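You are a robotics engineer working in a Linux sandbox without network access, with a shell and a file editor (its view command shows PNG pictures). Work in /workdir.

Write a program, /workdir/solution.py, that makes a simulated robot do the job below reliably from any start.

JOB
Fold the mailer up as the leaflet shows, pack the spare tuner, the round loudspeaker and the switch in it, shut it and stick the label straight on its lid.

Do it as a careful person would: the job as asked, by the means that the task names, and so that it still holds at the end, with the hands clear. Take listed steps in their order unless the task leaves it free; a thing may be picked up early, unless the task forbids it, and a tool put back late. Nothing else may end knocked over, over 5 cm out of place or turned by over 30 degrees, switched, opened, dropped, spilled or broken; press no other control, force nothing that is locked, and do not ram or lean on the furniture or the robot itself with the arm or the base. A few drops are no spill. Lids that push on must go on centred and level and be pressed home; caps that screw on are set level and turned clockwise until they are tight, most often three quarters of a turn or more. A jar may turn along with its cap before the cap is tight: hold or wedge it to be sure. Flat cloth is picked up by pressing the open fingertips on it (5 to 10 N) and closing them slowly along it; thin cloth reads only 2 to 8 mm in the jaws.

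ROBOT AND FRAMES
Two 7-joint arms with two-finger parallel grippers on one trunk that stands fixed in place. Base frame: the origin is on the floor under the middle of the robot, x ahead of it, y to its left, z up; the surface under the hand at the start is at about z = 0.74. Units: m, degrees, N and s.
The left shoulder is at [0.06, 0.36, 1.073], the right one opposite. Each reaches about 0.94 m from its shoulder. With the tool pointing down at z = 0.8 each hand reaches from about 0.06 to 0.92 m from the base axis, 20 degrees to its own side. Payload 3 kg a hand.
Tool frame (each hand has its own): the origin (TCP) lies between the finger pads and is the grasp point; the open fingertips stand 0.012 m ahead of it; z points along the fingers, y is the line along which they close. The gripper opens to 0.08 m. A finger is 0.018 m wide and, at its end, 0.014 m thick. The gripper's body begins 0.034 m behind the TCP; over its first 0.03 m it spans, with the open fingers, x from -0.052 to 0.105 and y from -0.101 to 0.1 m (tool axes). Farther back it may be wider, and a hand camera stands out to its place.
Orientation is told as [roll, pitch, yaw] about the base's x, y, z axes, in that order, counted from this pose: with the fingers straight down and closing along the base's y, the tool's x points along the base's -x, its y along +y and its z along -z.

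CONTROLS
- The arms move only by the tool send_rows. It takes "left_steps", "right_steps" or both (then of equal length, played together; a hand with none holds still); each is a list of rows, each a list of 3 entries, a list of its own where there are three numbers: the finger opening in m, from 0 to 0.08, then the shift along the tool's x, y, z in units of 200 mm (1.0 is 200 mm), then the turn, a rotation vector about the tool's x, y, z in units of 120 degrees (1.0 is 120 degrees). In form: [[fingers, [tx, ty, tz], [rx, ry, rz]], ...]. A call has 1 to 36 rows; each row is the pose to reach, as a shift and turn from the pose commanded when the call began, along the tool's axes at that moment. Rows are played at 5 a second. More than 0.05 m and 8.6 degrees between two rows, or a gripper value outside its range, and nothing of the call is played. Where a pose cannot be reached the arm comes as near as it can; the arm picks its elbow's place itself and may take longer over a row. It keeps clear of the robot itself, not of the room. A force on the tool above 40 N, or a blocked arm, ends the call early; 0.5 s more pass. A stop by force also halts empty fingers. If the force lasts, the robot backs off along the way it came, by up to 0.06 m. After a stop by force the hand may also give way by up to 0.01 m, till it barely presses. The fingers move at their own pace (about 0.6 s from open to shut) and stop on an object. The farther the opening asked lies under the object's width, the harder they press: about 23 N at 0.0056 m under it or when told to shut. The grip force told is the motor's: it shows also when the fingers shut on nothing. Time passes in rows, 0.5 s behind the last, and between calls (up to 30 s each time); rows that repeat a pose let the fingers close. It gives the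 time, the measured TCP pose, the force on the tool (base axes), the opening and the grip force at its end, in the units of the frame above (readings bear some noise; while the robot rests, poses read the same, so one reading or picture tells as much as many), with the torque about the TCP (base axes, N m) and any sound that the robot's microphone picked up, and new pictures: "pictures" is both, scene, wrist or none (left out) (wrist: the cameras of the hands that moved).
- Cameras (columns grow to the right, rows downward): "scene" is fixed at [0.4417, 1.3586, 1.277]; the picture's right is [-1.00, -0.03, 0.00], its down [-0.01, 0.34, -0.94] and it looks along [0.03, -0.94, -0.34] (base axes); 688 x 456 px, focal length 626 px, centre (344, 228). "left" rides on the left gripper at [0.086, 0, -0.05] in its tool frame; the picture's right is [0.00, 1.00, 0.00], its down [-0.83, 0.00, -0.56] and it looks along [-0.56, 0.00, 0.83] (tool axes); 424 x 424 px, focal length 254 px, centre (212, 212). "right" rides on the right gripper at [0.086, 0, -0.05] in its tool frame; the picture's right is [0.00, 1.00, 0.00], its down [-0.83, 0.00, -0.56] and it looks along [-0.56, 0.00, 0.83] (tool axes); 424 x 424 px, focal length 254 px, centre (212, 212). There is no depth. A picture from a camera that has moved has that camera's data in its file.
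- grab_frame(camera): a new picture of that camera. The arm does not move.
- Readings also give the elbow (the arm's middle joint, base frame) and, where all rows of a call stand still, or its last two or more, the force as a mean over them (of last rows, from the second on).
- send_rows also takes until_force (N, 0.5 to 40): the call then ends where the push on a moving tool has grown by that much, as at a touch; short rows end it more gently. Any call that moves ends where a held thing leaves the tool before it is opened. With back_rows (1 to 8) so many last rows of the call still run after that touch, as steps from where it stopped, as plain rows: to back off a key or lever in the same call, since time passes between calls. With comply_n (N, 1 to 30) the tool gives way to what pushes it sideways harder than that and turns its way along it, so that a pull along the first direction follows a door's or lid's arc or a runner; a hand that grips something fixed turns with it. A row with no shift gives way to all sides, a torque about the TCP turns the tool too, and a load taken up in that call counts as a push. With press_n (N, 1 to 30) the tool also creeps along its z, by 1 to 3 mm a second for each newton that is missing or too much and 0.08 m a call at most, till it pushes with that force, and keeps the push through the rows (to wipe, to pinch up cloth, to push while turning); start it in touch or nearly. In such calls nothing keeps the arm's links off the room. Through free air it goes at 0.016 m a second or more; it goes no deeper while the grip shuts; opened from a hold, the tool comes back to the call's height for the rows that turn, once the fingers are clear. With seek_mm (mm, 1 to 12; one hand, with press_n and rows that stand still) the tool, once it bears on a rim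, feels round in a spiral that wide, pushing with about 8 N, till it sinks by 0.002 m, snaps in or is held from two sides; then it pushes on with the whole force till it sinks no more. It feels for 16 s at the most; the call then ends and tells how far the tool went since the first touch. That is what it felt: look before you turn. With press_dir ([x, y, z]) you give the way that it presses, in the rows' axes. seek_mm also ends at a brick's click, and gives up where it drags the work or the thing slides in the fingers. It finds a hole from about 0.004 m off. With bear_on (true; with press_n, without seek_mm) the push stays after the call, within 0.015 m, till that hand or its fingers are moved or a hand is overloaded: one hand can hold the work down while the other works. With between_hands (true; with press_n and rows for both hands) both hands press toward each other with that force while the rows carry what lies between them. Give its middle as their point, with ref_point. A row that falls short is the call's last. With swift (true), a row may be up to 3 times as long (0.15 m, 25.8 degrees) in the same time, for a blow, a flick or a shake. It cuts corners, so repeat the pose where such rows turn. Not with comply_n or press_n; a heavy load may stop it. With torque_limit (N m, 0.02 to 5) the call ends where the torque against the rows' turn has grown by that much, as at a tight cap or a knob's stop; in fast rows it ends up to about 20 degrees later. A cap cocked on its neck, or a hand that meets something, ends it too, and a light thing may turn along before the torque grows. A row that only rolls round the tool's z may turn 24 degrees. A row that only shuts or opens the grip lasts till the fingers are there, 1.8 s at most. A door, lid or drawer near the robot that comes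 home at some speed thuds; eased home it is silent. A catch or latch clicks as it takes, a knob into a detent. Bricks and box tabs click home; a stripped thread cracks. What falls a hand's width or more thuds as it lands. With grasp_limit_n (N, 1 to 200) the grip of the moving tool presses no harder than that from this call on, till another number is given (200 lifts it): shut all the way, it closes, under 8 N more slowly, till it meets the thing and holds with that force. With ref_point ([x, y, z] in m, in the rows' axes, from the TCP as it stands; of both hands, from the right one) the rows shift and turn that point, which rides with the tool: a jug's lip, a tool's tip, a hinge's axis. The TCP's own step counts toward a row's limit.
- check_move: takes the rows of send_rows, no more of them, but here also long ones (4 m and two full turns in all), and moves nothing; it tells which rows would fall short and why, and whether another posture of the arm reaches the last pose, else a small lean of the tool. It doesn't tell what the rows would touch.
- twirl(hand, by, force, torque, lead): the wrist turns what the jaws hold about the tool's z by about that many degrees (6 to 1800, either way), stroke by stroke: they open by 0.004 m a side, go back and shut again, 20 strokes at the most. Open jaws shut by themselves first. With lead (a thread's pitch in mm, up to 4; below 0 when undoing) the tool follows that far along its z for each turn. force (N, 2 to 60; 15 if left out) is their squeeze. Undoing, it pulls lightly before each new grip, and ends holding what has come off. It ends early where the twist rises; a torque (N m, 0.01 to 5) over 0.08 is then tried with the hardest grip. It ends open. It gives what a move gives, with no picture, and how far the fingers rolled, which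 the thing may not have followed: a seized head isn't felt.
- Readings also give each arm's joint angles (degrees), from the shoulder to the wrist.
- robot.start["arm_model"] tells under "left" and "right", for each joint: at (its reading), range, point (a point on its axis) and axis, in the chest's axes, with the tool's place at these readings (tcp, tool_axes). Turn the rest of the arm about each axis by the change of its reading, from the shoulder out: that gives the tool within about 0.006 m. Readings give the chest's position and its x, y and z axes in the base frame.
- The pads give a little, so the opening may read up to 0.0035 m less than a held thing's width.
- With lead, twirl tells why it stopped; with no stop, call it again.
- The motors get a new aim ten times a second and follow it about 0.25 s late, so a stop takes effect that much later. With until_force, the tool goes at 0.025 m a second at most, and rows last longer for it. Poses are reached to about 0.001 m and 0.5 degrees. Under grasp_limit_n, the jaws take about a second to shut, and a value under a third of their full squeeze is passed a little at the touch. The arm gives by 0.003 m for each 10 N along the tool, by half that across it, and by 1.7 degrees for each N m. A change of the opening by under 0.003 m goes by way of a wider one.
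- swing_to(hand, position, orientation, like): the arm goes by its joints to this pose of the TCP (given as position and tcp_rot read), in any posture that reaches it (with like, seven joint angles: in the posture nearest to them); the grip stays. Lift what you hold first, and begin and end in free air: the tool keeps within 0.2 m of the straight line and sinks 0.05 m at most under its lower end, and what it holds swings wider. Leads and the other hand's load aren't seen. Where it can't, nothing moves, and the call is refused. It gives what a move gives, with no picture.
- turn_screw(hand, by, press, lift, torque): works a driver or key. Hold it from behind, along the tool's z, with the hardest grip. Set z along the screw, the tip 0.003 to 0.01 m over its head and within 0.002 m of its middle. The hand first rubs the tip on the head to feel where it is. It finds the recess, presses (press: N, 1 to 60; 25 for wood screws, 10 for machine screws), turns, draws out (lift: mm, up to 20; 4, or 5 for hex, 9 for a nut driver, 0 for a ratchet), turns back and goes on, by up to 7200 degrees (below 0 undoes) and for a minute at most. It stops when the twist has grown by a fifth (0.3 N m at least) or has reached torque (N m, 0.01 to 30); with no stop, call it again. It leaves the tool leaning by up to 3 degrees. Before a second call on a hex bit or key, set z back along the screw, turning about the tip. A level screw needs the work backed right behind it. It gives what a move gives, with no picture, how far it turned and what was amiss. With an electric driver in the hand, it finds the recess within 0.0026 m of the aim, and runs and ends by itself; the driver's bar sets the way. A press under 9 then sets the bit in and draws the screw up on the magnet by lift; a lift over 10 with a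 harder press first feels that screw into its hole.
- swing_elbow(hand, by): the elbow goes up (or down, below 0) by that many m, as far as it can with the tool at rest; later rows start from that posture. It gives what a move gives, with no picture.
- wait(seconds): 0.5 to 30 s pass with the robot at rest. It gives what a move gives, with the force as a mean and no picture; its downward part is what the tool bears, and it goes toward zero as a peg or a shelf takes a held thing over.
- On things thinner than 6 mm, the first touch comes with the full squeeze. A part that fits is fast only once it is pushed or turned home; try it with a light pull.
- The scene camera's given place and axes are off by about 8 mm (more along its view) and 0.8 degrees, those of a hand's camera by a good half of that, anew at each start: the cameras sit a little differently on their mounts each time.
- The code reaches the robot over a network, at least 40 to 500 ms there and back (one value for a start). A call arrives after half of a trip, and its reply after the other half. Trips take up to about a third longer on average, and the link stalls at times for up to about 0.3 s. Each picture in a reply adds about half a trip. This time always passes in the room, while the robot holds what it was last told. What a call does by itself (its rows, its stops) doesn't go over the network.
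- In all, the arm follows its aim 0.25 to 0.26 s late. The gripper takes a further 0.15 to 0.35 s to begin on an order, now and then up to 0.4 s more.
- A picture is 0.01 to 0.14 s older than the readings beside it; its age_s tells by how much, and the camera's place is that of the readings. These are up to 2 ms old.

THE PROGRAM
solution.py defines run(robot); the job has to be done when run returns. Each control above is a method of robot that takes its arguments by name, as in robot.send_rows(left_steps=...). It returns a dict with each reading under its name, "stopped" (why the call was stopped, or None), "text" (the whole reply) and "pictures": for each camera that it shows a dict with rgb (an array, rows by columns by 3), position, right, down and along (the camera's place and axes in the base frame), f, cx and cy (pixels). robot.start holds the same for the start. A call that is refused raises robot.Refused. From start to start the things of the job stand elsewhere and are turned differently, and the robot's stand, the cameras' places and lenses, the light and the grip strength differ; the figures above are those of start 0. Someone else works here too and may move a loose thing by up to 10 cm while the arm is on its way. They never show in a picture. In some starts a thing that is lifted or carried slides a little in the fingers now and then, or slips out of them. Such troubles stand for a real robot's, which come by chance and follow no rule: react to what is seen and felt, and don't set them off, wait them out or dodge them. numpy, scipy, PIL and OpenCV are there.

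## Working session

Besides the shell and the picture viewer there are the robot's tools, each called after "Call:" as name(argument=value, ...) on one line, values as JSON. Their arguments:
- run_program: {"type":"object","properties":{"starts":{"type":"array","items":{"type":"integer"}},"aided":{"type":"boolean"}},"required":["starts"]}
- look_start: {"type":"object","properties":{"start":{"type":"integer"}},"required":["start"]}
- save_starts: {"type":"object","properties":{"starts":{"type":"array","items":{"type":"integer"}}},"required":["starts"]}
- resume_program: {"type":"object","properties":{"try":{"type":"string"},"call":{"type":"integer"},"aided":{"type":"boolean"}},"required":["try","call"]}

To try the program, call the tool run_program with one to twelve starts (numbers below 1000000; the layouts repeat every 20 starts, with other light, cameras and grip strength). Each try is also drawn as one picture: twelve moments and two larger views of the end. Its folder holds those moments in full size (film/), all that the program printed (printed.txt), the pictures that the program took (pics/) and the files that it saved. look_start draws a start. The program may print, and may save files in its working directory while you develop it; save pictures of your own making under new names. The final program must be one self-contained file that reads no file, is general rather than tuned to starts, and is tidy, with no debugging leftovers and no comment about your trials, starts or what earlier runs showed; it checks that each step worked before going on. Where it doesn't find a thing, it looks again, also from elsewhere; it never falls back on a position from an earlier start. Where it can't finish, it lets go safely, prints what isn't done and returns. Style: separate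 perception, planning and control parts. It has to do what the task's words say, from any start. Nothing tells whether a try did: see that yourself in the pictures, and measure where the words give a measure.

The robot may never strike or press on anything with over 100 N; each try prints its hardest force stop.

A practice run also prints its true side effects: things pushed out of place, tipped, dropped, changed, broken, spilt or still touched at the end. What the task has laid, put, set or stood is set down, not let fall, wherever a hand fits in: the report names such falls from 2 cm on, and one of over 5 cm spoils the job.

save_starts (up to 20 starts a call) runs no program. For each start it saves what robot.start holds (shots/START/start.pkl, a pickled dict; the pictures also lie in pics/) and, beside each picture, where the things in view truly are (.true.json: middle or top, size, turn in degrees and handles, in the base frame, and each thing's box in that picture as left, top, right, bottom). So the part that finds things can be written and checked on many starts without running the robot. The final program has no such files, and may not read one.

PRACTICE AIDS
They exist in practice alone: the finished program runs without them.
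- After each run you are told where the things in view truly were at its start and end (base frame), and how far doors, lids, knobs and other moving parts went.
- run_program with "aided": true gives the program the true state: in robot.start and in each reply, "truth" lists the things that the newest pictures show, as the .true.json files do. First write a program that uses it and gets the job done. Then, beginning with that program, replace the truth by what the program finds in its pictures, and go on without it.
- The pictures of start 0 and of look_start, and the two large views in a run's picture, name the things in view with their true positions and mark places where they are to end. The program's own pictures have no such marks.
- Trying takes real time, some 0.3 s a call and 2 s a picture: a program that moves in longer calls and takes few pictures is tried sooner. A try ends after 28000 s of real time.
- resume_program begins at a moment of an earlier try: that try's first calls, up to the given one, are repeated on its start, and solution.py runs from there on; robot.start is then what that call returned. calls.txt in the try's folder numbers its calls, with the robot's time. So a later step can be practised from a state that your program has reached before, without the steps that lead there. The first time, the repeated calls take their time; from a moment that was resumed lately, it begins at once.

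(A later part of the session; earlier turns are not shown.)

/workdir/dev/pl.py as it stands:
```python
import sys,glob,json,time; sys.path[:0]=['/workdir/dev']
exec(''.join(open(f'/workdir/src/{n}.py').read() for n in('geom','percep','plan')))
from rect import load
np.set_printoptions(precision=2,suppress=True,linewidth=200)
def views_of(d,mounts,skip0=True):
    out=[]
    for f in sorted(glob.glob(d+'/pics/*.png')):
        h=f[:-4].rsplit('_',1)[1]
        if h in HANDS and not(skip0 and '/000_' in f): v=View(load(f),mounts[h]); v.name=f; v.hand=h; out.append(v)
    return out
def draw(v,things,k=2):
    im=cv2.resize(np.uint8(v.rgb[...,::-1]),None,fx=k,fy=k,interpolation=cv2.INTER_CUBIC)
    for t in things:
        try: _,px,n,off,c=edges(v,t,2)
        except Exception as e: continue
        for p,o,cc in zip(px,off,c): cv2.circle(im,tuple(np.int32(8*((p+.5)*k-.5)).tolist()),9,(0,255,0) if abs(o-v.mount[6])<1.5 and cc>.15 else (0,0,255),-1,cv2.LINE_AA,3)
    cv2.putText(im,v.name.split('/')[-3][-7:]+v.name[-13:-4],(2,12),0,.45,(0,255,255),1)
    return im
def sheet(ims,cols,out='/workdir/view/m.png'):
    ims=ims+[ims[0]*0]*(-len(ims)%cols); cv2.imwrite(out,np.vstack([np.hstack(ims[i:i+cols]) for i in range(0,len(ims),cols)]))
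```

```bash
cd /workdir && cat src/percep.py src/ctl.py
```

```text
class View:
    """A hand camera's picture. `mount` is how the camera sits off its told place, and how its blur shifts edges."""

    def __init__(self, picture, mount):
        self.mount = mount
        self.position = 1000 * np.array(picture['position'])
        self.axes = np.array([picture['right'], picture['down'], picture['along']])
        self.lens = np.array([[picture['f'], 0, picture['cx'] - 0.5], [0, picture['f'], picture['cy'] - 0.5], [0, 0, 1]])
        self.rgb = np.float32(picture['rgb'])
        rows, columns = np.indices(self.rgb.shape[:2])
        self.blind = (rows > 280) & (np.abs(columns - picture['cx']) > 90)
        self.blind[[0, -1]] = self.blind[:, [0, -1]] = True

    def camera(self, mount=None):
        """The projection matrix and the camera's true place."""
        mount = self.mount if mount is None else mount
        return self.lens @ turn(mount[3:6], 1) @ self.axes, self.position + mount[:3] @ self.axes

    def project(self, points, mount=None):
        matrix, position = self.camera(mount)
        scaled = (points - position) @ matrix.T
        return scaled[..., :2] / np.maximum(scaled[..., 2:], 20)

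    def ground(self, pixels, height):
        """The points at this height that these pixels show."""
        matrix, position = self.camera()
        rays = np.insert(np.asarray(pixels, float), 2, 1, -1) @ np.linalg.inv(matrix).T
        return position + rays * ((height - position[2]) / rays[..., 2])[..., None]

    def channel(self, blend, blur):
        """A blend of the log colours; not a number where the fingers are."""
        return np.where(self.blind, np.nan, np.log(cv2.GaussianBlur(self.rgb, (0, 0), blur) + 6) @ np.float32(blend))


def sample(image, pixels):
    pixels = np.float32(pixels)
    return cv2.remap(image, pixels[..., 0], pixels[..., 1], cv2.INTER_LINEAR, borderMode=cv2.BORDER_REPLICATE)


def silhouette(view, thing):
    """The rim points on the thing's outline in this view: their indices, their pixels and the outward normals."""
    pixels = view.project(thing.rims())
    corner = np.clip(pixels.min((0, 1)), -400, 400) - 8
    mask = np.zeros(np.int32(np.clip(pixels.max((0, 1)) - corner + 9, 9, 1200))[::-1], np.uint8)
    for faces in thing.faces():
        lower, upper = np.int32(8 * (view.project(faces) - corner))
        for polygon in (lower, upper, *np.stack([lower, upper, np.roll(upper, 1, 0), np.roll(lower, 1, 0)], 1)):
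            cv2.fillPoly(mask, [polygon], 255, shift=3)
    along = pixels[:, 2] - pixels[:, 1]
    normals = along[:, ::-1] * (1, -1) / (np.linalg.norm(along, axis=1, keepdims=True) + 1e-9)
    index, normals = np.tile(np.arange(len(pixels)), 2), np.r_[normals, -normals]
    face = np.int32(((pixels[index, 1] - pixels[index, 0]) * normals).sum(1) > 0)
    probes = pixels[index, face, None] - corner + normals[:, None] * vec(-2, 2.5, 5)[:, None]
    inside, *outside = sample(mask, probes).T > 127
    keep = inside & ~np.any(outside, 0)
    return (index[keep], face[keep]), pixels[index, face][keep], normals[keep]


def search(views, thing, xs, ys, yaws, reach):
    """The place on this grid at which the thing's outline shows the most contrast, probed `reach` mm to either side."""
    origins = np.stack(np.meshgrid(xs, ys, thing.frame.origin[2]), -1).reshape(-1, 3)
    scores = np.zeros((len(yaws), len(origins)))
    for view in views:
        index, pixels, normals = silhouette(view, thing)
        points = thing.rims()[index]
        outward = view.ground(pixels + normals, points[:, 2]) - points
        outward *= reach / np.linalg.norm(outward, axis=1, keepdims=True)
        probes = thing.frame.to_local([points - outward, points + outward])[:, ::len(points) // 100 + 1]
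        image, (matrix, position) = view.channel(thing.shape.blend, 0.7 + reach / 10), view.camera()
        shifts = np.float32(matrix @ (origins - position).T)
        for k, yaw in enumerate(yaws):
            u, v, w = np.float32(matrix @ yaw_matrix(yaw) @ probes.reshape(-1, 3).T)[..., None] + shifts[:, None]
            w = np.maximum(w, 20)
            inside, outside = np.split(cv2.remap(image, u / w, v / w, cv2.INTER_NEAREST, borderMode=cv2.BORDER_REPLICATE), 2)
            scores[k] += np.nan_to_num(np.clip(inside - outside, -0.4, 0.4)).mean(0)
    k, best = np.unravel_index(scores.argmax(), scores.shape)
    return Thing(thing.shape, Frame(origins[best], yaws[k]), thing.angles)


def narrow(views, thing, shift, swing, step):
    """Search round the thing's place, so far and by so many degrees to either side."""
    (x, y, _), yaw = thing.frame.origin, thing.frame.yaw
    radius = np.linalg.norm((thing.rims() - thing.frame.origin)[..., :2], axis=2).mean()
    return search(views, thing, span(x - shift, x + shift, step), span(y - shift, y + shift, step),
                  span(yaw - swing, yaw + swing, np.degrees(step / radius)), step)


def edges(view, thing, radius):
    """For the outline's points in sight: their indices, the normals, how far out the edge is, and its contrast."""
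    index, pixels, normals = silhouette(view, thing)
    offsets = np.arange(-radius - 3, radius + 3.1, 0.5)
    lines = pixels[:, None] + offsets[:, None] * normals[:, None]
    beside = [lines + side * normals[:, None, ::-1] * (1, -1) for side in (-1.2, 0, 1.2)]
    image = view.channel(thing.shape.blend, 0.7)
    profile = np.mean([sample(image, line) for line in beside], 0)
    colours = np.mean([sample(view.rgb, line) for line in beside], 0)
    contrast = np.nan_to_num(profile[:, 2:-10] - profile[:, 10:-2])
    rough = (contrast * np.exp(-0.5 * (offsets[6:-6] / (radius + 1)) ** 2)).argmax(1)
    rows, window = np.arange(len(rough))[:, None], rough[:, None] + np.arange(1, 11)
    steep = np.linalg.norm(colours[rows, window + 1] - colours[rows, window], axis=2)
    weight = np.maximum(steep - 0.4 * steep.max(1, keepdims=True), 1e-6) ** 2
    found = (weight * (offsets[window] + 0.25)).sum(1) / weight.sum(1)
    seen = np.isfinite(profile).all(1)
    return ((index[0][seen], index[1][seen]), pixels[seen], normals[seen], found[seen],
            contrast[rows[:, 0], rough][seen])


MOUNT_SPREAD = vec(5, 5, 5, 0.6, 0.6, 0.6, 0.5)


def fit(views, thing, slack=(), calibrate=False, radii=(6, 4, 3, 2, 2)):
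    """Move the thing, and bend the creases named in `slack`, till its outline meets the edges in all the views."""
    slack, shape, guess = dict(slack), thing.shape, thing
    mounts = list({id(view.mount): view.mount for view in views}.values()) if calibrate else []
    spread = np.r_[30, 30, 10, list(slack.values()), np.tile(MOUNT_SPREAD, len(mounts))]
    values = np.concatenate([np.zeros(3 + len(slack)), *mounts])

    def unpack(values):
        angles = {name: guess.angles.get(name, 0.0) + change for name, change in zip(slack, values[3:])}
        trial = dict(zip(map(id, mounts), values[3 + len(slack):].reshape(-1, len(MOUNT_SPREAD))))
        return Thing(shape, guess.frame.moved(values[0], values[1], 0, values[2]), {**guess.angles, **angles}), trial

    def misfits(values, found):
        thing, trial = unpack(values)
        rims, parts = thing.rims(), []
        for view, (index, pixels, normals, offsets, contrast) in zip(views, found):
            mount = trial.get(id(view.mount), view.mount)
            error = ((view.project(rims[index], mount) - pixels) * normals).sum(1) + mount[6] - offsets
            parts.append(error[contrast > 0.15])
        return np.concatenate([*parts, values / spread])

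    for radius in radii:
        found = [edges(view, thing, radius) for view in views]
        values = optimize.least_squares(misfits, values, args=(found,), loss='cauchy', f_scale=radius / 4,
                                        x_scale=spread, diff_step=None, max_nfev=5).x
        thing, trial = unpack(values)
        for mount in mounts:
            mount[:] = trial[id(mount)]
    return thing


def agreement(views, thing, panels=None, tolerance=1.5):
    """Of the outline's points in sight (on these panels), the share that has an edge close by."""
    close = []
    for view in views:
        index, _, _, offsets, contrast = edges(view, thing, 2)
        chosen = np.isin(thing.shape.owner[index[0]], panels or list(thing.shape.panels))
        close.extend(((np.abs(offsets - view.mount[6]) < tolerance) & (contrast > 0.15))[chosen])
    return sum(close) / (len(close) + 5)


def find_blank(views):
    blank = Thing(BLANK, Frame((450, 0, TABLE), -90))
    blank = search(views, blank, span(250, 700, 10), span(-350, 350, 10), np.arange(0, 360, 5), 10)
    return narrow(views, blank, 12, 5, 4)


def find_board(views):
    board = Thing(BOARD, Frame((500, 350, TABLE), 0))
    board = search(views, board, span(250, 850, 8), span(100, 650, 8), np.arange(0, 180, 5), 8)
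    return fit(views, narrow(views, board, 9, 5, 3))


def find_label(views):
    """The label on its feeder; it juts out towards the robot."""
    label = Thing(LABEL, Frame((450, -350, TABLE + FEEDER.thickness), -90))
    label = search(views, label, span(230, 700, 5), span(-620, -50, 5), span(-160, -20, 7), 5)
    return fit(views, narrow(views, label, 6, 7, 2), radii=(4, 3, 2, 2))


def find_leaflet(views):
    leaflet = Thing(LEAFLET, Frame((680, 0, TABLE), -90), {'slab': LEAFLET_SLOPE})
    leaflet = search(views, leaflet, span(520, 900, 8), span(-320, 320, 10), span(-126, -54, 2), 10)
    return fit(views, narrow(views, leaflet, 12, 2, 4))


def confirm(views, thing, least=0.7):
    """The thing, fitted to these views, if they show it about there."""
    thing = fit(views, thing, radii=(5, 3, 2, 2))
    return thing if agreement(views, thing, tolerance=3) > least else None


def best_bend(views, thing, name):
    """The thing with this crease at the angle that gives its outline the most contrast."""
    images, options = [view.channel(thing.shape.blend, 1.0) for view in views], []
    for angle in range(0, 101, 4):
        bent, score = Thing(thing.shape, thing.frame, {**thing.angles, name: angle}), 0.0
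        for view, image in zip(views, images):
            _, pixels, normals = silhouette(view, bent)
            inside, outside = sample(image, [pixels - 3 * normals, pixels + 3 * normals])
            score += np.nansum(np.clip(inside - outside, -0.3, 0.3) - 0.1)
        options.append((score - abs(angle - thing.angles.get(name, 0)) / 100, bent))
    return max(options, key=lambda option: option[0])[1]


def ear_angle(views, mailer, name):
    """An ear that is folded in lies inside the outline, but shows its corrugated rim there; otherwise it counts as flat."""
    _, _, (way, _), outline = PANELS[name]
    rim = [(way * reach, np.sign(outline[0][1]) * 104, CARD / 2) for reach in span(98, 118, 2)]
    images = [cv2.morphologyEx(np.nan_to_num(view.channel(LIGHT, 0.6)), cv2.MORPH_GRADIENT, np.ones((5, 5))) for view in views]
    options = [(0.25, 0)]
    for angle in range(80, 111, 3):
        points = mailer.frame.to_base(MAILER.bent({name: rim}, {**mailer.angles, name: angle})[name])
        options.append((min(sample(image, view.project(points)[None]).mean() for view, image in zip(views, images)), 95))
    return max(options)[1]


def find_mailer(views, mailer, doubtful):
    """The partly folded mailer: near its last place or, failing that, farther off and with other angles."""
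    ears = [name for name in doubtful if name.endswith('ear')]
    doubtful = [name for name in doubtful if name not in ears]
    slack = {name: 5.0 for name in PANELS
             if name in doubtful or mailer.angles.get(name) and not name.endswith(('ear', 'top', 'inner wall'))}
    if 'back wall' in slack:
        slack.update({'lid': 3.0, 'tuck flap': 3.0})
    guesses = [({}, (16, 6, 4)), ({}, (130, 40, 8))]
    guesses += [({name: angle}, (130, 40, 8)) for name in doubtful for angle in (0, 25, 50, 80)]
    if 'back wall' in doubtful:
        guesses.insert(1, ({'base': 19, 'back wall': 19}, (24, 8, 4)))
    options = []
    for angles, extent in (*guesses, ({}, (260, 90, 9))):
        found = narrow(views, Thing(MAILER, mailer.frame, {**mailer.angles, **angles}), *extent)
        for name in doubtful:
            found = best_bend(views, found, name)
        found = fit(views, found, slack, radii=(9, 6, 4, 3, 2, 2))
        options.append((agreement(views, found), found))
        if options[-1][0] > 0.7:
            break
    found = max(options, key=lambda option: option[0])[1]
    found.angles.update({name: ear_angle(views, found, name) for name in ears})
    return found


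def find_part(views, name, middle, reach, level):
    """A part within reach of a point; `level` tells how high the ground is at a place."""
    part = Thing(PART_SHAPES[name], Frame((*middle[:2], level(middle)), 0))
    xs, ys = (span(value - reach, value + reach, 4) for value in middle[:2])
    part = search(views, part, xs, ys, [0] if name == 'loudspeaker' else range(0, 180, 10), 4)
    part.frame.origin[2] = level(part.frame.origin)
    part = confirm(views, narrow(views, part, 6, 10, 2))
    return along_lever(views, part) if part and name == 'switch' else part


def along_lever(views, switch):
    """The switch with its x axis along its red lever, if it shows one."""
    ends = switch.frame.to_base([[(way * x, 0, 11) for x in range(20, 32, 2)] for way in (1, -1)])
    reds = [sample(view.channel(RED, 0.7), view.project(ends)) for view in views]
    ahead, behind = np.nan_to_num(np.mean(reds, (0, 2)))
    log('   lever %.2f %.2f' % (ahead, behind))
    switch.frame = switch.frame.moved(yaw=180 * (behind > ahead))
    return switch if abs(ahead - behind) > 0.4 else None


def lies_at(view, box, point):
    """Whether something that has not the card's colour lies at this point in the mailer."""
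    def colours(middle, half_x, half_y):
        grid = np.stack(np.meshgrid(span(-half_x, half_x, 2), span(-half_y, half_y, 2), 0), -1)[:, :, 0]
        return sample(image, view.project(box.to_base(middle + grid)))

    image = view.channel(DULL, 1)
    log('   lies_at', np.nanpercentile(colours(point, 9, 9) - np.nanmedian(colours((0, 0, CARD), 80, 50)), [25, 50, 75]).round(2).tolist())
    return np.mean(colours(point, 9, 9) > np.nanmedian(colours((0, 0, CARD), 80, 50)) + 0.22) > 0.3


def table_edge(views, axis, places, along):
    """Of these places on an axis, the one where the table's red-brown begins."""
    points = np.stack(np.meshgrid(places, along, TABLE, indexing='ij'), -1)[:, :, 0][..., [axis, 1 - axis, 2]]
    step = 10 * np.eye(3)[axis]
    gains = []
    for view in views:
        image = view.channel(RED, 1.2)
        gains.append(sample(image, view.project(points + step)) - sample(image, view.project(points - step)))
    gains = np.nan_to_num(np.clip(np.concatenate(gains, 1), -0.3, 0.3)).sum(1)
    return places[gains.argmax()]


class Trouble(Exception):
    """A step didn't go as it should."""


class Arms:
    """Drives both arms along paths of poses in the base frame and keeps track of their aims."""

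    def __init__(self, robot):
        self.robot = robot
        self.reading = robot.start
        self.clicks = 0
        self.aim = {}
        for hand in HANDS:
            self.aim[hand] = self.pose(hand)

    def note(self, reply):
        if 'left_position' in reply:
            self.reading = reply
        self.clicks += str(reply.get('heard', '')).count('click')
        return reply

    def pose(self, hand):
        """The measured pose."""
        point = vec(*self.reading[hand + '_position']) * 1000
        level = Rotation.from_euler('xyz', self.reading[hand + '_tcp_rot'], degrees=True)
        posture = (level * Rotation.from_euler('z', 180, degrees=True)).as_euler('ZYX', degrees=True)
        known = hand in self.aim
        posture[0] = wrap(posture[0], self.aim[hand][3] if known else wrist_middle(hand, point))
        return np.r_[point, posture, self.aim[hand][6] if known else min(80.0, self.opening(hand))]

    def opening(self, hand):
        return self.reading[hand + '_gripper_width'] * 1000

    def force(self, hand):
        return vec(*self.reading.get(hand + '_mean force', self.reading[hand + '_ft_force']))

    def rows(self, paths, speed, spin):
        """Each hand's poses at five a second; the hands pass their waypoints together."""
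        now = {hand: self.aim[hand] for hand in paths}
        rows = {hand: [] for hand in paths}
        for k in range(max(len(path) for path in paths.values())):
            goal, count = {}, 1
            for hand, path in paths.items():
                goal[hand] = path[min(k, len(path) - 1)].copy()
                goal[hand][3] = wrap(goal[hand][3], now[hand][3])
                step = goal[hand] - now[hand]
                seconds = max(np.linalg.norm(step[:3]) / speed, np.linalg.norm(step[3:6]) / spin)
                count = max(count, int(np.ceil(5 * seconds - 1e-6)))
            for hand in paths:
                part = np.linspace(now[hand], goal[hand], count + 1)[1:]
                part[:, 6] = goal[hand][6]
                rows[hand].extend(part)
            now = goal
        return rows

    def steps(self, hand, rows):
        start, axes = self.aim[hand][:3], tool_axes(self.aim[hand][3:6])
        return [[float(row[6]) / 1000, (axes.T @ (row[:3] - start) / 200).tolist(),
                 (Rotation.from_matrix(axes.T @ tool_axes(row[3:6])).as_rotvec(degrees=True) / 120).tolist()]
                for row in rows]

    def move(self, paths, speed=200.0, spin=35.0, rest=0, **options):
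        """Play the hands' paths together; tell why the move was stopped, or None. A slow move goes on after a jolt."""
        paths = {hand: np.atleast_2d(np.array(path, float)) for hand, path in paths.items()}
        rows = {hand: part + part[-1:] * rest for hand, part in self.rows(paths, speed, spin).items()}
        jolts = 2 if speed <= 60 else 0
        while (count := min(36, *map(len, rows.values()))):
            while any(np.abs(part[count - 1] - self.aim[hand])[3:6].sum() > 160 for hand, part in rows.items()):
                count -= 1
            steps = {hand + '_steps': self.steps(hand, part[:count]) for hand, part in rows.items()}
            reply = self.note(self.robot.send_rows(**steps, **options))
            stopped = reply['stopped'] or next((key for key in reply if 'out of reach' in key), '')
            row = re.search(r'row (\d+)', stopped)
            count = min(count, int(row[1])) if row else count
            self.aim.update({hand: part[count - 1].copy() for hand, part in rows.items()})
            if not stopped:
                rows = {hand: part[count:] for hand, part in rows.items()}
                continue
            jolted = 'passed its limit' in stopped
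            paths = {hand: [self.pose(hand), *part[count - 1:]] for hand, part in rows.items()}
            for hand in HANDS:
                if jolted and hand not in rows and np.linalg.norm((self.aim[hand] - self.pose(hand))[:3]) > 2:
                    paths[hand] = [self.aim[hand]]
            self.aim.update({hand: self.pose(hand) for hand in paths})
            if not ('left the tool' in stopped or jolted and jolts):
                return stopped
            jolts -= jolted
            rows = self.rows(paths, min(speed, 15) if jolted else speed, spin)
        return None

    def can_follow(self, hand, path):
        for speed in (125, 250, 500):
            rows = self.rows({hand: np.array(path)}, speed, 0.3 * speed)[hand]
            if len(rows) <= 36:
                break
        reply = self.robot.check_move(**{hand + '_steps': self.steps(hand, rows[:36])})
        if 'short' in reply['text']: log('   check', hand, reply['text'][:260])
        return 'would fall short' not in reply['text']

    def wait(self, seconds):
        for part in np.diff(span(0, seconds, 30)):
            self.note(self.robot.wait(seconds=float(part)))

    def look(self, camera):
        return self.note(self.robot.grab_frame(camera=camera))['pictures'][camera]

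    def joints(self, hand):
        return np.array(self.reading[hand + '_joint angles'])

    def swing(self, hand, pose, joints):
        """Go by the joints to a pose, in the posture nearest to these angles; tell whether there was a way."""
        level = Rotation.from_euler('ZYX', pose[3:6], degrees=True) * Rotation.from_euler('z', 180, degrees=True)
        try:
            reply = self.note(self.robot.swing_to(hand=hand, position=(pose[:3] / 1000).tolist(), like=joints.tolist(),
                                                  orientation=level.as_euler('xyz', degrees=True).tolist()))
        except self.robot.Refused as refusal:
            log('   refused', hand, str(refusal)[:150])
            return False
        self.aim[hand] = np.r_[pose[:6], self.aim[hand][6]]
        if reply['stopped']:
            self.aim[hand] = self.pose(hand)
            raise Trouble(reply['stopped'])
        return True
```

```bash
cd /workdir && cat dev/dbg.py; cat dev/sum.sh dev/lg.sh; cat dev/looks.py
```

```text
import json
np.set_printoptions(precision=1, suppress=True, linewidth=200)
def log(*a):
    with open('log.txt', 'a') as f: print(*a, file=f)
DIG = [0]; TRUTH = {}; CALL = [0]; STATE = {}; SEEN = {}
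_note = Arms.note
def note(self, r):
    CALL[0] += 1
    extra = [l for l in r['text'].split('\n') if not (l.split(':')[0].replace('left_', '').replace('right_', '') in ('clock', 'position', 'tcp_rot', 'ft_force', 'mean force', 'moment', 'gripper_width', 'gripper_force', 'joint angles', 'elbow', 'chest position', 'chest axes', 'taken', 'stops so far', 'still pressing with', 'head pan, tilt', 'hardest press of base, trunk or arm so far') or 'joints allow' in l)]
    if extra: log('  #', CALL[0], ' | '.join(extra)[:300])
    for t in r.get('truth') or []: TRUTH[t['name']] = t; SEEN[t['name']] = CALL[0]
    return _note(self, r)
Arms.note = note
_follow = Arms.can_follow
def follow(self, *a): CALL[0] += 1; return _follow(self, *a)
Arms.can_follow = follow
_swing = Arms.swing
def swing(self, *a):
    ok = _swing(self, *a); CALL[0] += REFUSED * (not ok); return ok
Arms.swing = swing; REFUSED = 1
def panel_points(n, a, p): return MAILER.bent({n: np.array(p, float)}, a)[n]
def short(n): return ''.join(x[0] for x in n.split())
def true_angles(): return {n[7:]: t['now'] for n, t in TRUTH.items() if 'now' in t and n.startswith('mailer ')}
def angles():
    return ' '.join(short(n) + ('' if SEEN['mailer ' + n] == CALL[0] else '?') + f"={a:.0f}" for n, a in sorted(true_angles().items()) if abs(a) > 2.5 and SEEN['mailer ' + n] == CALL[0])
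def true_box():
    A = [(0, 0)]; B = [TRUTH['mailer']['centre'][:2]]
    piv = {'front wall': (0, -53.5), 'back wall': (0, 53.5), 'left outer wall': (-93.2, 0), 'right outer wall': (93.2, 0)}
    cur = true_angles()
    for sd, sg in SIDE.items():
        piv.update({sd + ' back ear': (sg * 90, 81.8), sd + ' front ear': (sg * 90, -81.8), sd + ' inner wall': (sg * 155.1, 0), sd + ' wall top': (sg * 148.2, 0), sd + ' lid wing': (sg * 82, 158.7)})
    piv.update({'lid': (0, 108.5), 'tuck flap': (0, 212)})
    for n, p in piv.items():
        if SEEN.get('mailer ' + n) == SEEN['mailer']:
            q = n; ok = True
            while PANELS[q][0] != 'base':
                q = PANELS[q][0]; ok &= SEEN.get('mailer ' + q) == SEEN['mailer']
            if ok: A.append(panel_points(n, cur, (*p, 1.5))[:2]); B.append(TRUTH['mailer ' + n]['pivot'][:2])
    A = np.array(A); B = np.array(B) * 1000; a = A - A.mean(0); b = B - B.mean(0)
    yaw = np.degrees(np.arctan2((a[:, 0] * b[:, 1] - a[:, 1] * b[:, 0]).sum(), (a * b).sum())) if len(A) > 3 else TRUTH['mailer']['yaw']
    o = B.mean(0) - yaw_matrix(yaw)[:2, :2] @ A.mean(0)
    return Frame((*o, 740), yaw)
def offset(job):
    t = true_box(); d = job.box.to_local(t.origin)
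    return f"d({d[0]:.1f},{d[1]:.1f},{wrap(t.yaw - job.box.yaw):.1f})"
def report(self, tag, hand=None, picture=None):
    if picture and TRUTH:
        for p in picture.split(): self.arms.look(p)
    s = f'[{CALL[0]}] {tag}'
    for h in (hand or '').split():
        s += f' {h[0]}:{self.box.local(self.arms.pose(h))[:3]} F{self.force(h)} g{self.arms.opening(h):.1f}'
    if 'mailer' in TRUTH: s += f" | {offset(self)} z{TRUTH['mailer']['centre'][2] * 1000 - 741.5:.0f} " + angles()
    log(re.sub(r'\[ +', '[', re.sub(' +', ' ', s)))
Worker.report = report
def dump(job):
    f = lambda t: t and [t.origin.tolist(), t.yaw]
    return dict(call=CALL[0], clock=job.arms.reading['clock'], aim={h: job.arms.aim[h].tolist() for h in HANDS}, box=f(job.box), truth=TRUTH, angles=job.angles, mounts={h: m.tolist() for h, m in job.mounts.items()},
                board=f(job.board), label=f(job.label), leaflet=f(job.room.leaflet), edge=job.room.edge_x, wall=job.room.wall_y, extra={k: v for k, v in vars(job).items() if k in ('glare',)})
def mark(job, name):
    with open('marks.txt', 'a') as f: print(json.dumps(dict(dump(job), name=name), default=float), file=f)
    log('==', name, 'call', CALL[0], 'clock', job.arms.reading['clock'])
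def located(self, views, mailer):
    s = f'[{CALL[0]}] LOCATED {agreement(views, mailer):.2f} '; E = mailer.angles
    with open('looks.txt', 'a') as f: print(json.dumps(dict(dump(self), true=[true_box().origin.tolist(), true_box().yaw] if TRUTH else None, before=BEFORE, places=[v.position.tolist() for v in views]), default=float), file=f)
    if 'mailer' in TRUTH:
        T = true_angles(); t = true_box(); d = mailer.frame.to_local(t.origin)
        s += f"d({d[0]:.1f},{d[1]:.1f},{wrap(t.yaw - mailer.frame.yaw):.1f}) " + ' '.join(f"{short(n)}={T[n]:.0f}/{E.get(n, 0):.0f}" for n in T if n in BEFORE['doubtful'] or abs(T[n] - E.get(n, 0)) > 15)
        if np.linalg.norm(d) > 3 or abs(wrap(t.yaw - mailer.frame.yaw)) > 2: s += ' BAD BOX'
    else: s += ' '.join(f'{short(n)}={E.get(n, 0):.0f}' for n in BEFORE['doubtful'])
    log(s)
Job.located = located; BEFORE = {}; _locate = Job.locate
def locate(self, hand, doubtful=()):
    BEFORE.update(box=[self.box.origin.tolist(), self.box.yaw], angles=dict(self.angles), doubtful=list(doubtful)); return _locate(self, hand, doubtful)
Job.locate = locate
def begin(robot):
    job = Job(robot)
    if robot.start['clock'] > 5:
        STATE.update(min(STATES, key=lambda s: sum(np.linalg.norm(np.array(s['aim'][h][:3]) - job.arms.aim[h][:3]) for h in HANDS) + abs(s.get('clock', robot.start['clock']) - robot.start['clock']))); CALL[0] = STATE['call']
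        TRUTH.update(STATE['truth']); SEEN.update({n: -1 for n in TRUTH})
        job.arms.aim = {h: np.array(v) for h, v in STATE['aim'].items()}; job.box = Frame(*STATE['box']); job.angles = STATE['angles']
        for h in HANDS: job.mounts[h][:] = STATE['mounts'][h]
        vars(job).update(STATE.get('extra', {}))
        job.room.wall_y = STATE['wall']; job.furnish(Frame(*STATE['board']), Frame(*STATE['label']), Frame(*STATE['leaflet']), STATE['edge'])
    for t in robot.start.get('truth') or []: TRUTH[t['name']] = t; SEEN[t['name']] = CALL[0]
    return job
def planned(self, hand, joints, strain):
    if strain > 2: log('   posture', hand, joints.round(), 'strain %.1f' % strain, self.models[hand].worst)
Worker.planned = planned
def true_part(name):
    t = [v for k, v in TRUTH.items() if k.endswith(name)][0]
    return Frame((t['centre'][0] * 1000, t['centre'][1] * 1000, t['foot_top_z'][0] * 1000), t['yaw'] + (90 if name == 'tuner' else 0))
def part_seen(self, name, part):
    if TRUTH: t = true_part(name); log('   seen', name, t.to_local(part.frame.origin), round(wrap(part.frame.yaw - t.yaw), 1))
def part_left(self, name):
    if TRUTH: t = true_part(name); log('   lies', name, self.box.to_local(t.origin), round(wrap(t.yaw - self.box.yaw)))
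def label_report(self, tag, hand, F=None, look=True):
    F = F or self.label; A = self.arms
    s = f'[{CALL[0]}] {A.reading["clock"]} {tag} {F.local(A.pose(hand))[:3]} F{F.axes.T @ A.force(hand)} g{A.opening(hand):.1f}'
    if TRUTH and look:
        A.look(hand); t = TRUTH['label']; s += f" label {F.to_local(vec(*t['centre']) * 1000)} {wrap(t['yaw'] - F.yaw):.0f} tilt {t.get('tilt')} {t['foot_top_z']}"
    log(s)
Job.part_seen = part_seen; Job.part_left = part_left; Job.label_report = label_report
# sum.sh run [pattern]
for x in /workdir/runs/$1*; do echo "#### $(basename $x)"; grep -E "${2:-BAD|TROUBLE|GAVE|check|  #|clicks [01]|dabbed|laid}" $x/log.txt | grep -v "held thing left\|heard\|# [0-9]* hardest\|changed by as much" | sed 's/ \+/ /g; s/the force on the tool passed its limit at 40 N.*measured one/40N/; s/approached as far as the arm can//' | cut -c1-${W:-170} | head -${N:-14}; tail -n 5 $x/printed.txt | grep -A5 -i "error\|Traceback"; done
# lg.sh dir from-title [n lines]
grep -v "place \[\|# [0-9]* hardest" /workdir/runs/$1/log.txt | sed 's/ \+/ /g; s/the force on the tool passed its limit at 40 N.*measured one/40N/; s/approached as far as the arm can//; s/; the commanded pose.*//' | sed -n "/== $2/,\$p" | cut -c1-${W:-200} | head -${3:-40}
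exec(open('/workdir/dev/pl.py').read())
def looks(d):
    L=[json.loads(l) for l in open(d+'/looks.txt')]; M={h:np.zeros(7) for h in HANDS}; V=views_of(d,M); out=[]; k=0
    for l in L:
        vs=[]
        for p in l['places']:
            while np.linalg.norm(V[k].position-p)>0.01: k+=1
            vs.append(V[k]); k+=1
        for h in HANDS: M[h][:]=l['mounts'][h]
        l['views']=vs; l['T']={n[7:]:t['now'] for n,t in l['truth'].items() if 'now' in t and n.startswith('mailer ')}
        l['guess']=Thing(MAILER,Frame(*l['before']['box']),l['before']['angles']); out.append(l)
    return out
def short(n): return ''.join(x[0] for x in n.split())
```

```bash
cd /workdir && cat src/geom.py
```

```text
import re
from contextlib import suppress
from functools import partial

import cv2
import numpy as np
from scipy import ndimage, optimize
from scipy.spatial.transform import Rotation

TABLE = 740.0
HANDS = ('left', 'right')
SIDE = {'left': -1, 'right': 1}
OTHER = {'left': 'right', 'right': 'left'}
SHOULDER = {'left': (60.0, 360.0), 'right': (60.0, -360.0)}
FLIP = np.diag([1.0, -1.0, -1.0])


def vec(*values):
    return np.array(values, float)


def sin(degrees):
    return np.sin(np.radians(degrees))


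def cos(degrees):
    return np.cos(np.radians(degrees))


def bearing(v):
    return np.degrees(np.arctan2(v[1], v[0]))


def wrap(angle, middle=0.0, period=360.0):
    """The angle, shifted by whole periods to lie nearest to middle."""
    return (angle - middle + period / 2) % period - period / 2 + middle


def span(first, last, step):
    """Evenly spaced values from first to last, at most step apart."""
    return np.linspace(first, last, max(1, int(np.ceil(abs(last - first) / step))) + 1)


def turn(axis, degrees):
    return cv2.Rodrigues(np.asarray(axis, float) * np.radians(degrees))[0]


def yaw_matrix(degrees):
    return turn((0, 0, 1), degrees)


def tool_axes(posture):
    """Tool axes for (azimuth of the camera's side, pitch towards that side, roll)."""
    return Rotation.from_euler('ZYX', posture, degrees=True).as_matrix() @ FLIP


def posture_of(axes):
    return Rotation.from_matrix(axes @ FLIP).as_euler('ZYX', degrees=True)


def make_pose(point, posture, grip, at=(0, 0, 0)):
    """The pose [x, y, z, azimuth, pitch, roll, grip] that puts the tool's point `at` on `point`."""
    return np.r_[np.asarray(point, float) - tool_axes(posture) @ np.asarray(at, float), posture, grip]


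def shifted(pose, x=0.0, y=0.0, z=0.0, grip=None):
    pose = pose + vec(x, y, z, 0, 0, 0, 0)
    if grip is not None:
        pose[..., 6] = grip
    return pose


def swung(pose, pivot, axis, degrees):
    """The pose, turned about an axis through the pivot."""
    rotation = turn(axis, degrees)
    return np.r_[pivot + rotation @ (pose[:3] - pivot), posture_of(rotation @ tool_axes(pose[3:6])), pose[6]]


class Frame:
    """A level frame: an origin and a yaw in the robot's base frame."""

    def __init__(self, origin, yaw):
        self.origin, self.yaw = np.array(origin, float), float(yaw)
        self.axes = yaw_matrix(yaw)

    def to_base(self, points):
        return np.asarray(points, float) @ self.axes.T + self.origin

    def to_local(self, points):
        return (np.asarray(points, float) - self.origin) @ self.axes

    def place(self, poses):
        """Poses of this frame as poses of the base frame."""
        poses = np.array(poses, float)
        poses[..., :3] = self.to_base(poses[..., :3])
        poses[..., 3] += self.yaw
        return poses

    def moved(self, x=0.0, y=0.0, z=0.0, yaw=0.0):
        """This frame, shifted along its own axes and turned."""
        return Frame(self.to_base((x, y, z)), self.yaw + yaw)

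    def local(self, poses):
        poses = np.array(poses, float)
        poses[..., :3] = self.to_local(poses[..., :3])
        poses[..., 3] -= self.yaw
        return poses


# The blank lies in its own frame: origin under the middle of the base, y towards the lid.
CARD = 3.0
BASE_X, BASE_Y, WALL, EAR_X, TOP, INNER = 93.2, 53.5, 55.0, 90.0, 6.9, 52.0
LID_Y, TUCK_Y, TUCK, WING_X = 108.5, 212.0, 48.0, 82.0
SIDE_WALL, LID_TOP = 9.5, 55.5
LABEL_X, LABEL_Y = 40.0, 33.0


def mirrored(half):
    return half + [(-x, y) for x, y in reversed(half) if x]


def panel_table():
    """Per panel: its parent, a point of its crease, the way it extends, and its flat outline."""
    ear = [(90, 55.3), (134.5, 55.3), (138.5, 59), (138.5, 90), (114, 104.1), (90, 105.6)]
    panels = {
        'base': (None, (0, 53.5), (0, -1), mirrored([(93.2, -53.5), (93.2, 53.5)])),
        'front wall': ('base', (0, -53.5), (0, -1),
                       mirrored([(0, -97), (8, -100), (11, -108), (90, -108), (90, -53.5)])),
        'back wall': ('base', (0, 53.5), (0, 1), mirrored([(90, 53.5), (90, 108.5)])),
        'lid': ('back wall', (0, 108.5), (0, 1), mirrored([(82, 108.5), (82, 212)])),
        'tuck flap': ('lid', (0, 212), (0, 1),
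                      mirrored([(76.7, 212), (76.7, 238), (74.3, 249), (66.5, 257), (55.5, 259.8)])),
    }
    for name, s in SIDE.items():
        side = {
            'front ear': ('front wall', 90, [(x, -y) for x, y in ear]),
            'back ear': ('back wall', 90, ear),
            'outer wall': ('base', 93.2, [(93.2, -54.3), (148.2, -54.3), (148.2, 54.3), (93.2, 54.3)]),
            'wall top': (name + ' outer wall', 148.2, [(148.2, -50), (155.1, -50), (155.1, 50), (148.2, 50)]),
            'inner wall': (name + ' wall top', 155.1,
                           [(155.1, -50), (207.4, -47.5), (207.4, 47.5), (155.1, 50)]),
            'lid wing': ('lid', 82, [(82, 112), (90, 113), (97, 116), (104, 122), (112, 131),
                                     (127.1, 154), (127.1, 188.6), (82, 205)]),
        }
        for part, (parent, crease, outline) in side.items():
            panels[f'{name} {part}'] = (parent, (s * crease, 0), (s, 0), [(s * x, y) for x, y in outline])
    return panels


PANELS = panel_table()


class Shape:
    """Slabs that are hinged to each other, and the blend of log colours in which they stand out."""

    def __init__(self, panels, thickness, blend, spacing, levels=()):
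        self.panels, self.thickness, self.blend = panels, thickness, np.float32(blend)
        self.corners, self.rims = {}, {}
        for name, (_, _, _, outline) in panels.items():
            corners, rim = np.array(outline, float), []
            low, high = dict(levels).get(name, (0, thickness))
            for first, last in zip(corners, np.roll(corners, -1, 0)):
                length = np.linalg.norm(last - first)
                count = max(1, round(length / spacing))
                for point in first + np.outer(np.arange(0.5, count) / count, last - first):
                    rim.append([(*point, low), (*point, high), (*point + (last - first) / length, high)])
            self.rims[name] = np.array(rim)
            self.corners[name] = np.array([[(*point, z) for point in corners] for z in (low, high)])
        self.owner = np.repeat(list(panels), [len(rim) for rim in self.rims.values()])

    def bent(self, points, angles):
        """Each panel's points, where these crease angles put them."""
        motions = {None: (np.eye(3), np.zeros(3))}
        for name, (parent, crease, outward, _) in self.panels.items():
            rotation, shift = motions[parent]
            own = turn((outward[1], -outward[0], 0), angles.get(name, 0.0))
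            pivot = vec(*crease, self.thickness / 2)
            motions[name] = rotation @ own, shift + rotation @ (pivot - own @ pivot)
        return {name: flat @ motions[name][0].T + motions[name][1] for name, flat in points.items()}


def slab(outline, thickness, blend, spacing):
    return Shape({'slab': (None, (0, 0), (0, 1), outline)}, thickness, blend, spacing)


def solid(blend, *pieces):
    """A rigid shape of upright prisms: each an outline, its lower level and its upper one."""
    return Shape({k: (None, (0, 0), (0, 1), outline) for k, (outline, _, _) in enumerate(pieces)}, 0, blend, 3,
                 {k: levels for k, (_, *levels) in enumerate(pieces)})


def oblong(width, first, last):
    return mirrored([(width / 2, first), (width / 2, last)])


def disc(radius):
    return [(radius * cos(angle), radius * sin(angle)) for angle in range(0, 360, 12)]


class Thing:
    """A shape at a place, with the angles of its creases."""

    def __init__(self, shape, frame, angles=()):
        self.shape, self.frame, self.angles = shape, frame, dict(angles)

    def rims(self):
        """Along every panel's rim: a point of its lower face, one of its upper face, and the next one there."""
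        return self.frame.to_base(np.concatenate(list(self.shape.bent(self.shape.rims, self.angles).values())))

    def faces(self):
        return [self.frame.to_base(faces) for faces in self.shape.bent(self.shape.corners, self.angles).values()]


BRIGHT_TAN, TAN, RED = (-3, 7, -3), (-5, 10.3, -5), (5, -5, 0)
LIGHT, WHITE, GREY, DULL, DIM = (0.3, 0.4, 0.3), (0, 0, 1), (-1.5, 0, 1.5), (-4, 3.3, 0.4), (-4.5, 3.3, 0.4)
BLANK = Shape(PANELS, CARD, BRIGHT_TAN, 6)
MAILER = Shape(PANELS, CARD, TAN, 6)
BOARD = slab(oblong(150, -120, 120), 6, BRIGHT_TAN, 8)
LABEL = slab(oblong(80, -33, 33), 0.3, WHITE, 3)
FEEDER = slab(oblong(120, -8.4, 109.6), 75, GREY, 6)
LEAFLET, LEAFLET_SLOPE = slab(oblong(420, 0, 328), 2, WHITE, 10), 54.0
PART_SHAPES = {
    'loudspeaker': solid(DIM, (disc(24), 0, 2), (disc(15.5), 2, 22)),
    'tuner': solid(DULL, (oblong(59.5, -19.5, 19.5), 0, 15)),
    'switch': solid(DULL, (oblong(34.5, -10.7, 10.7), 0, 19)),
}
```

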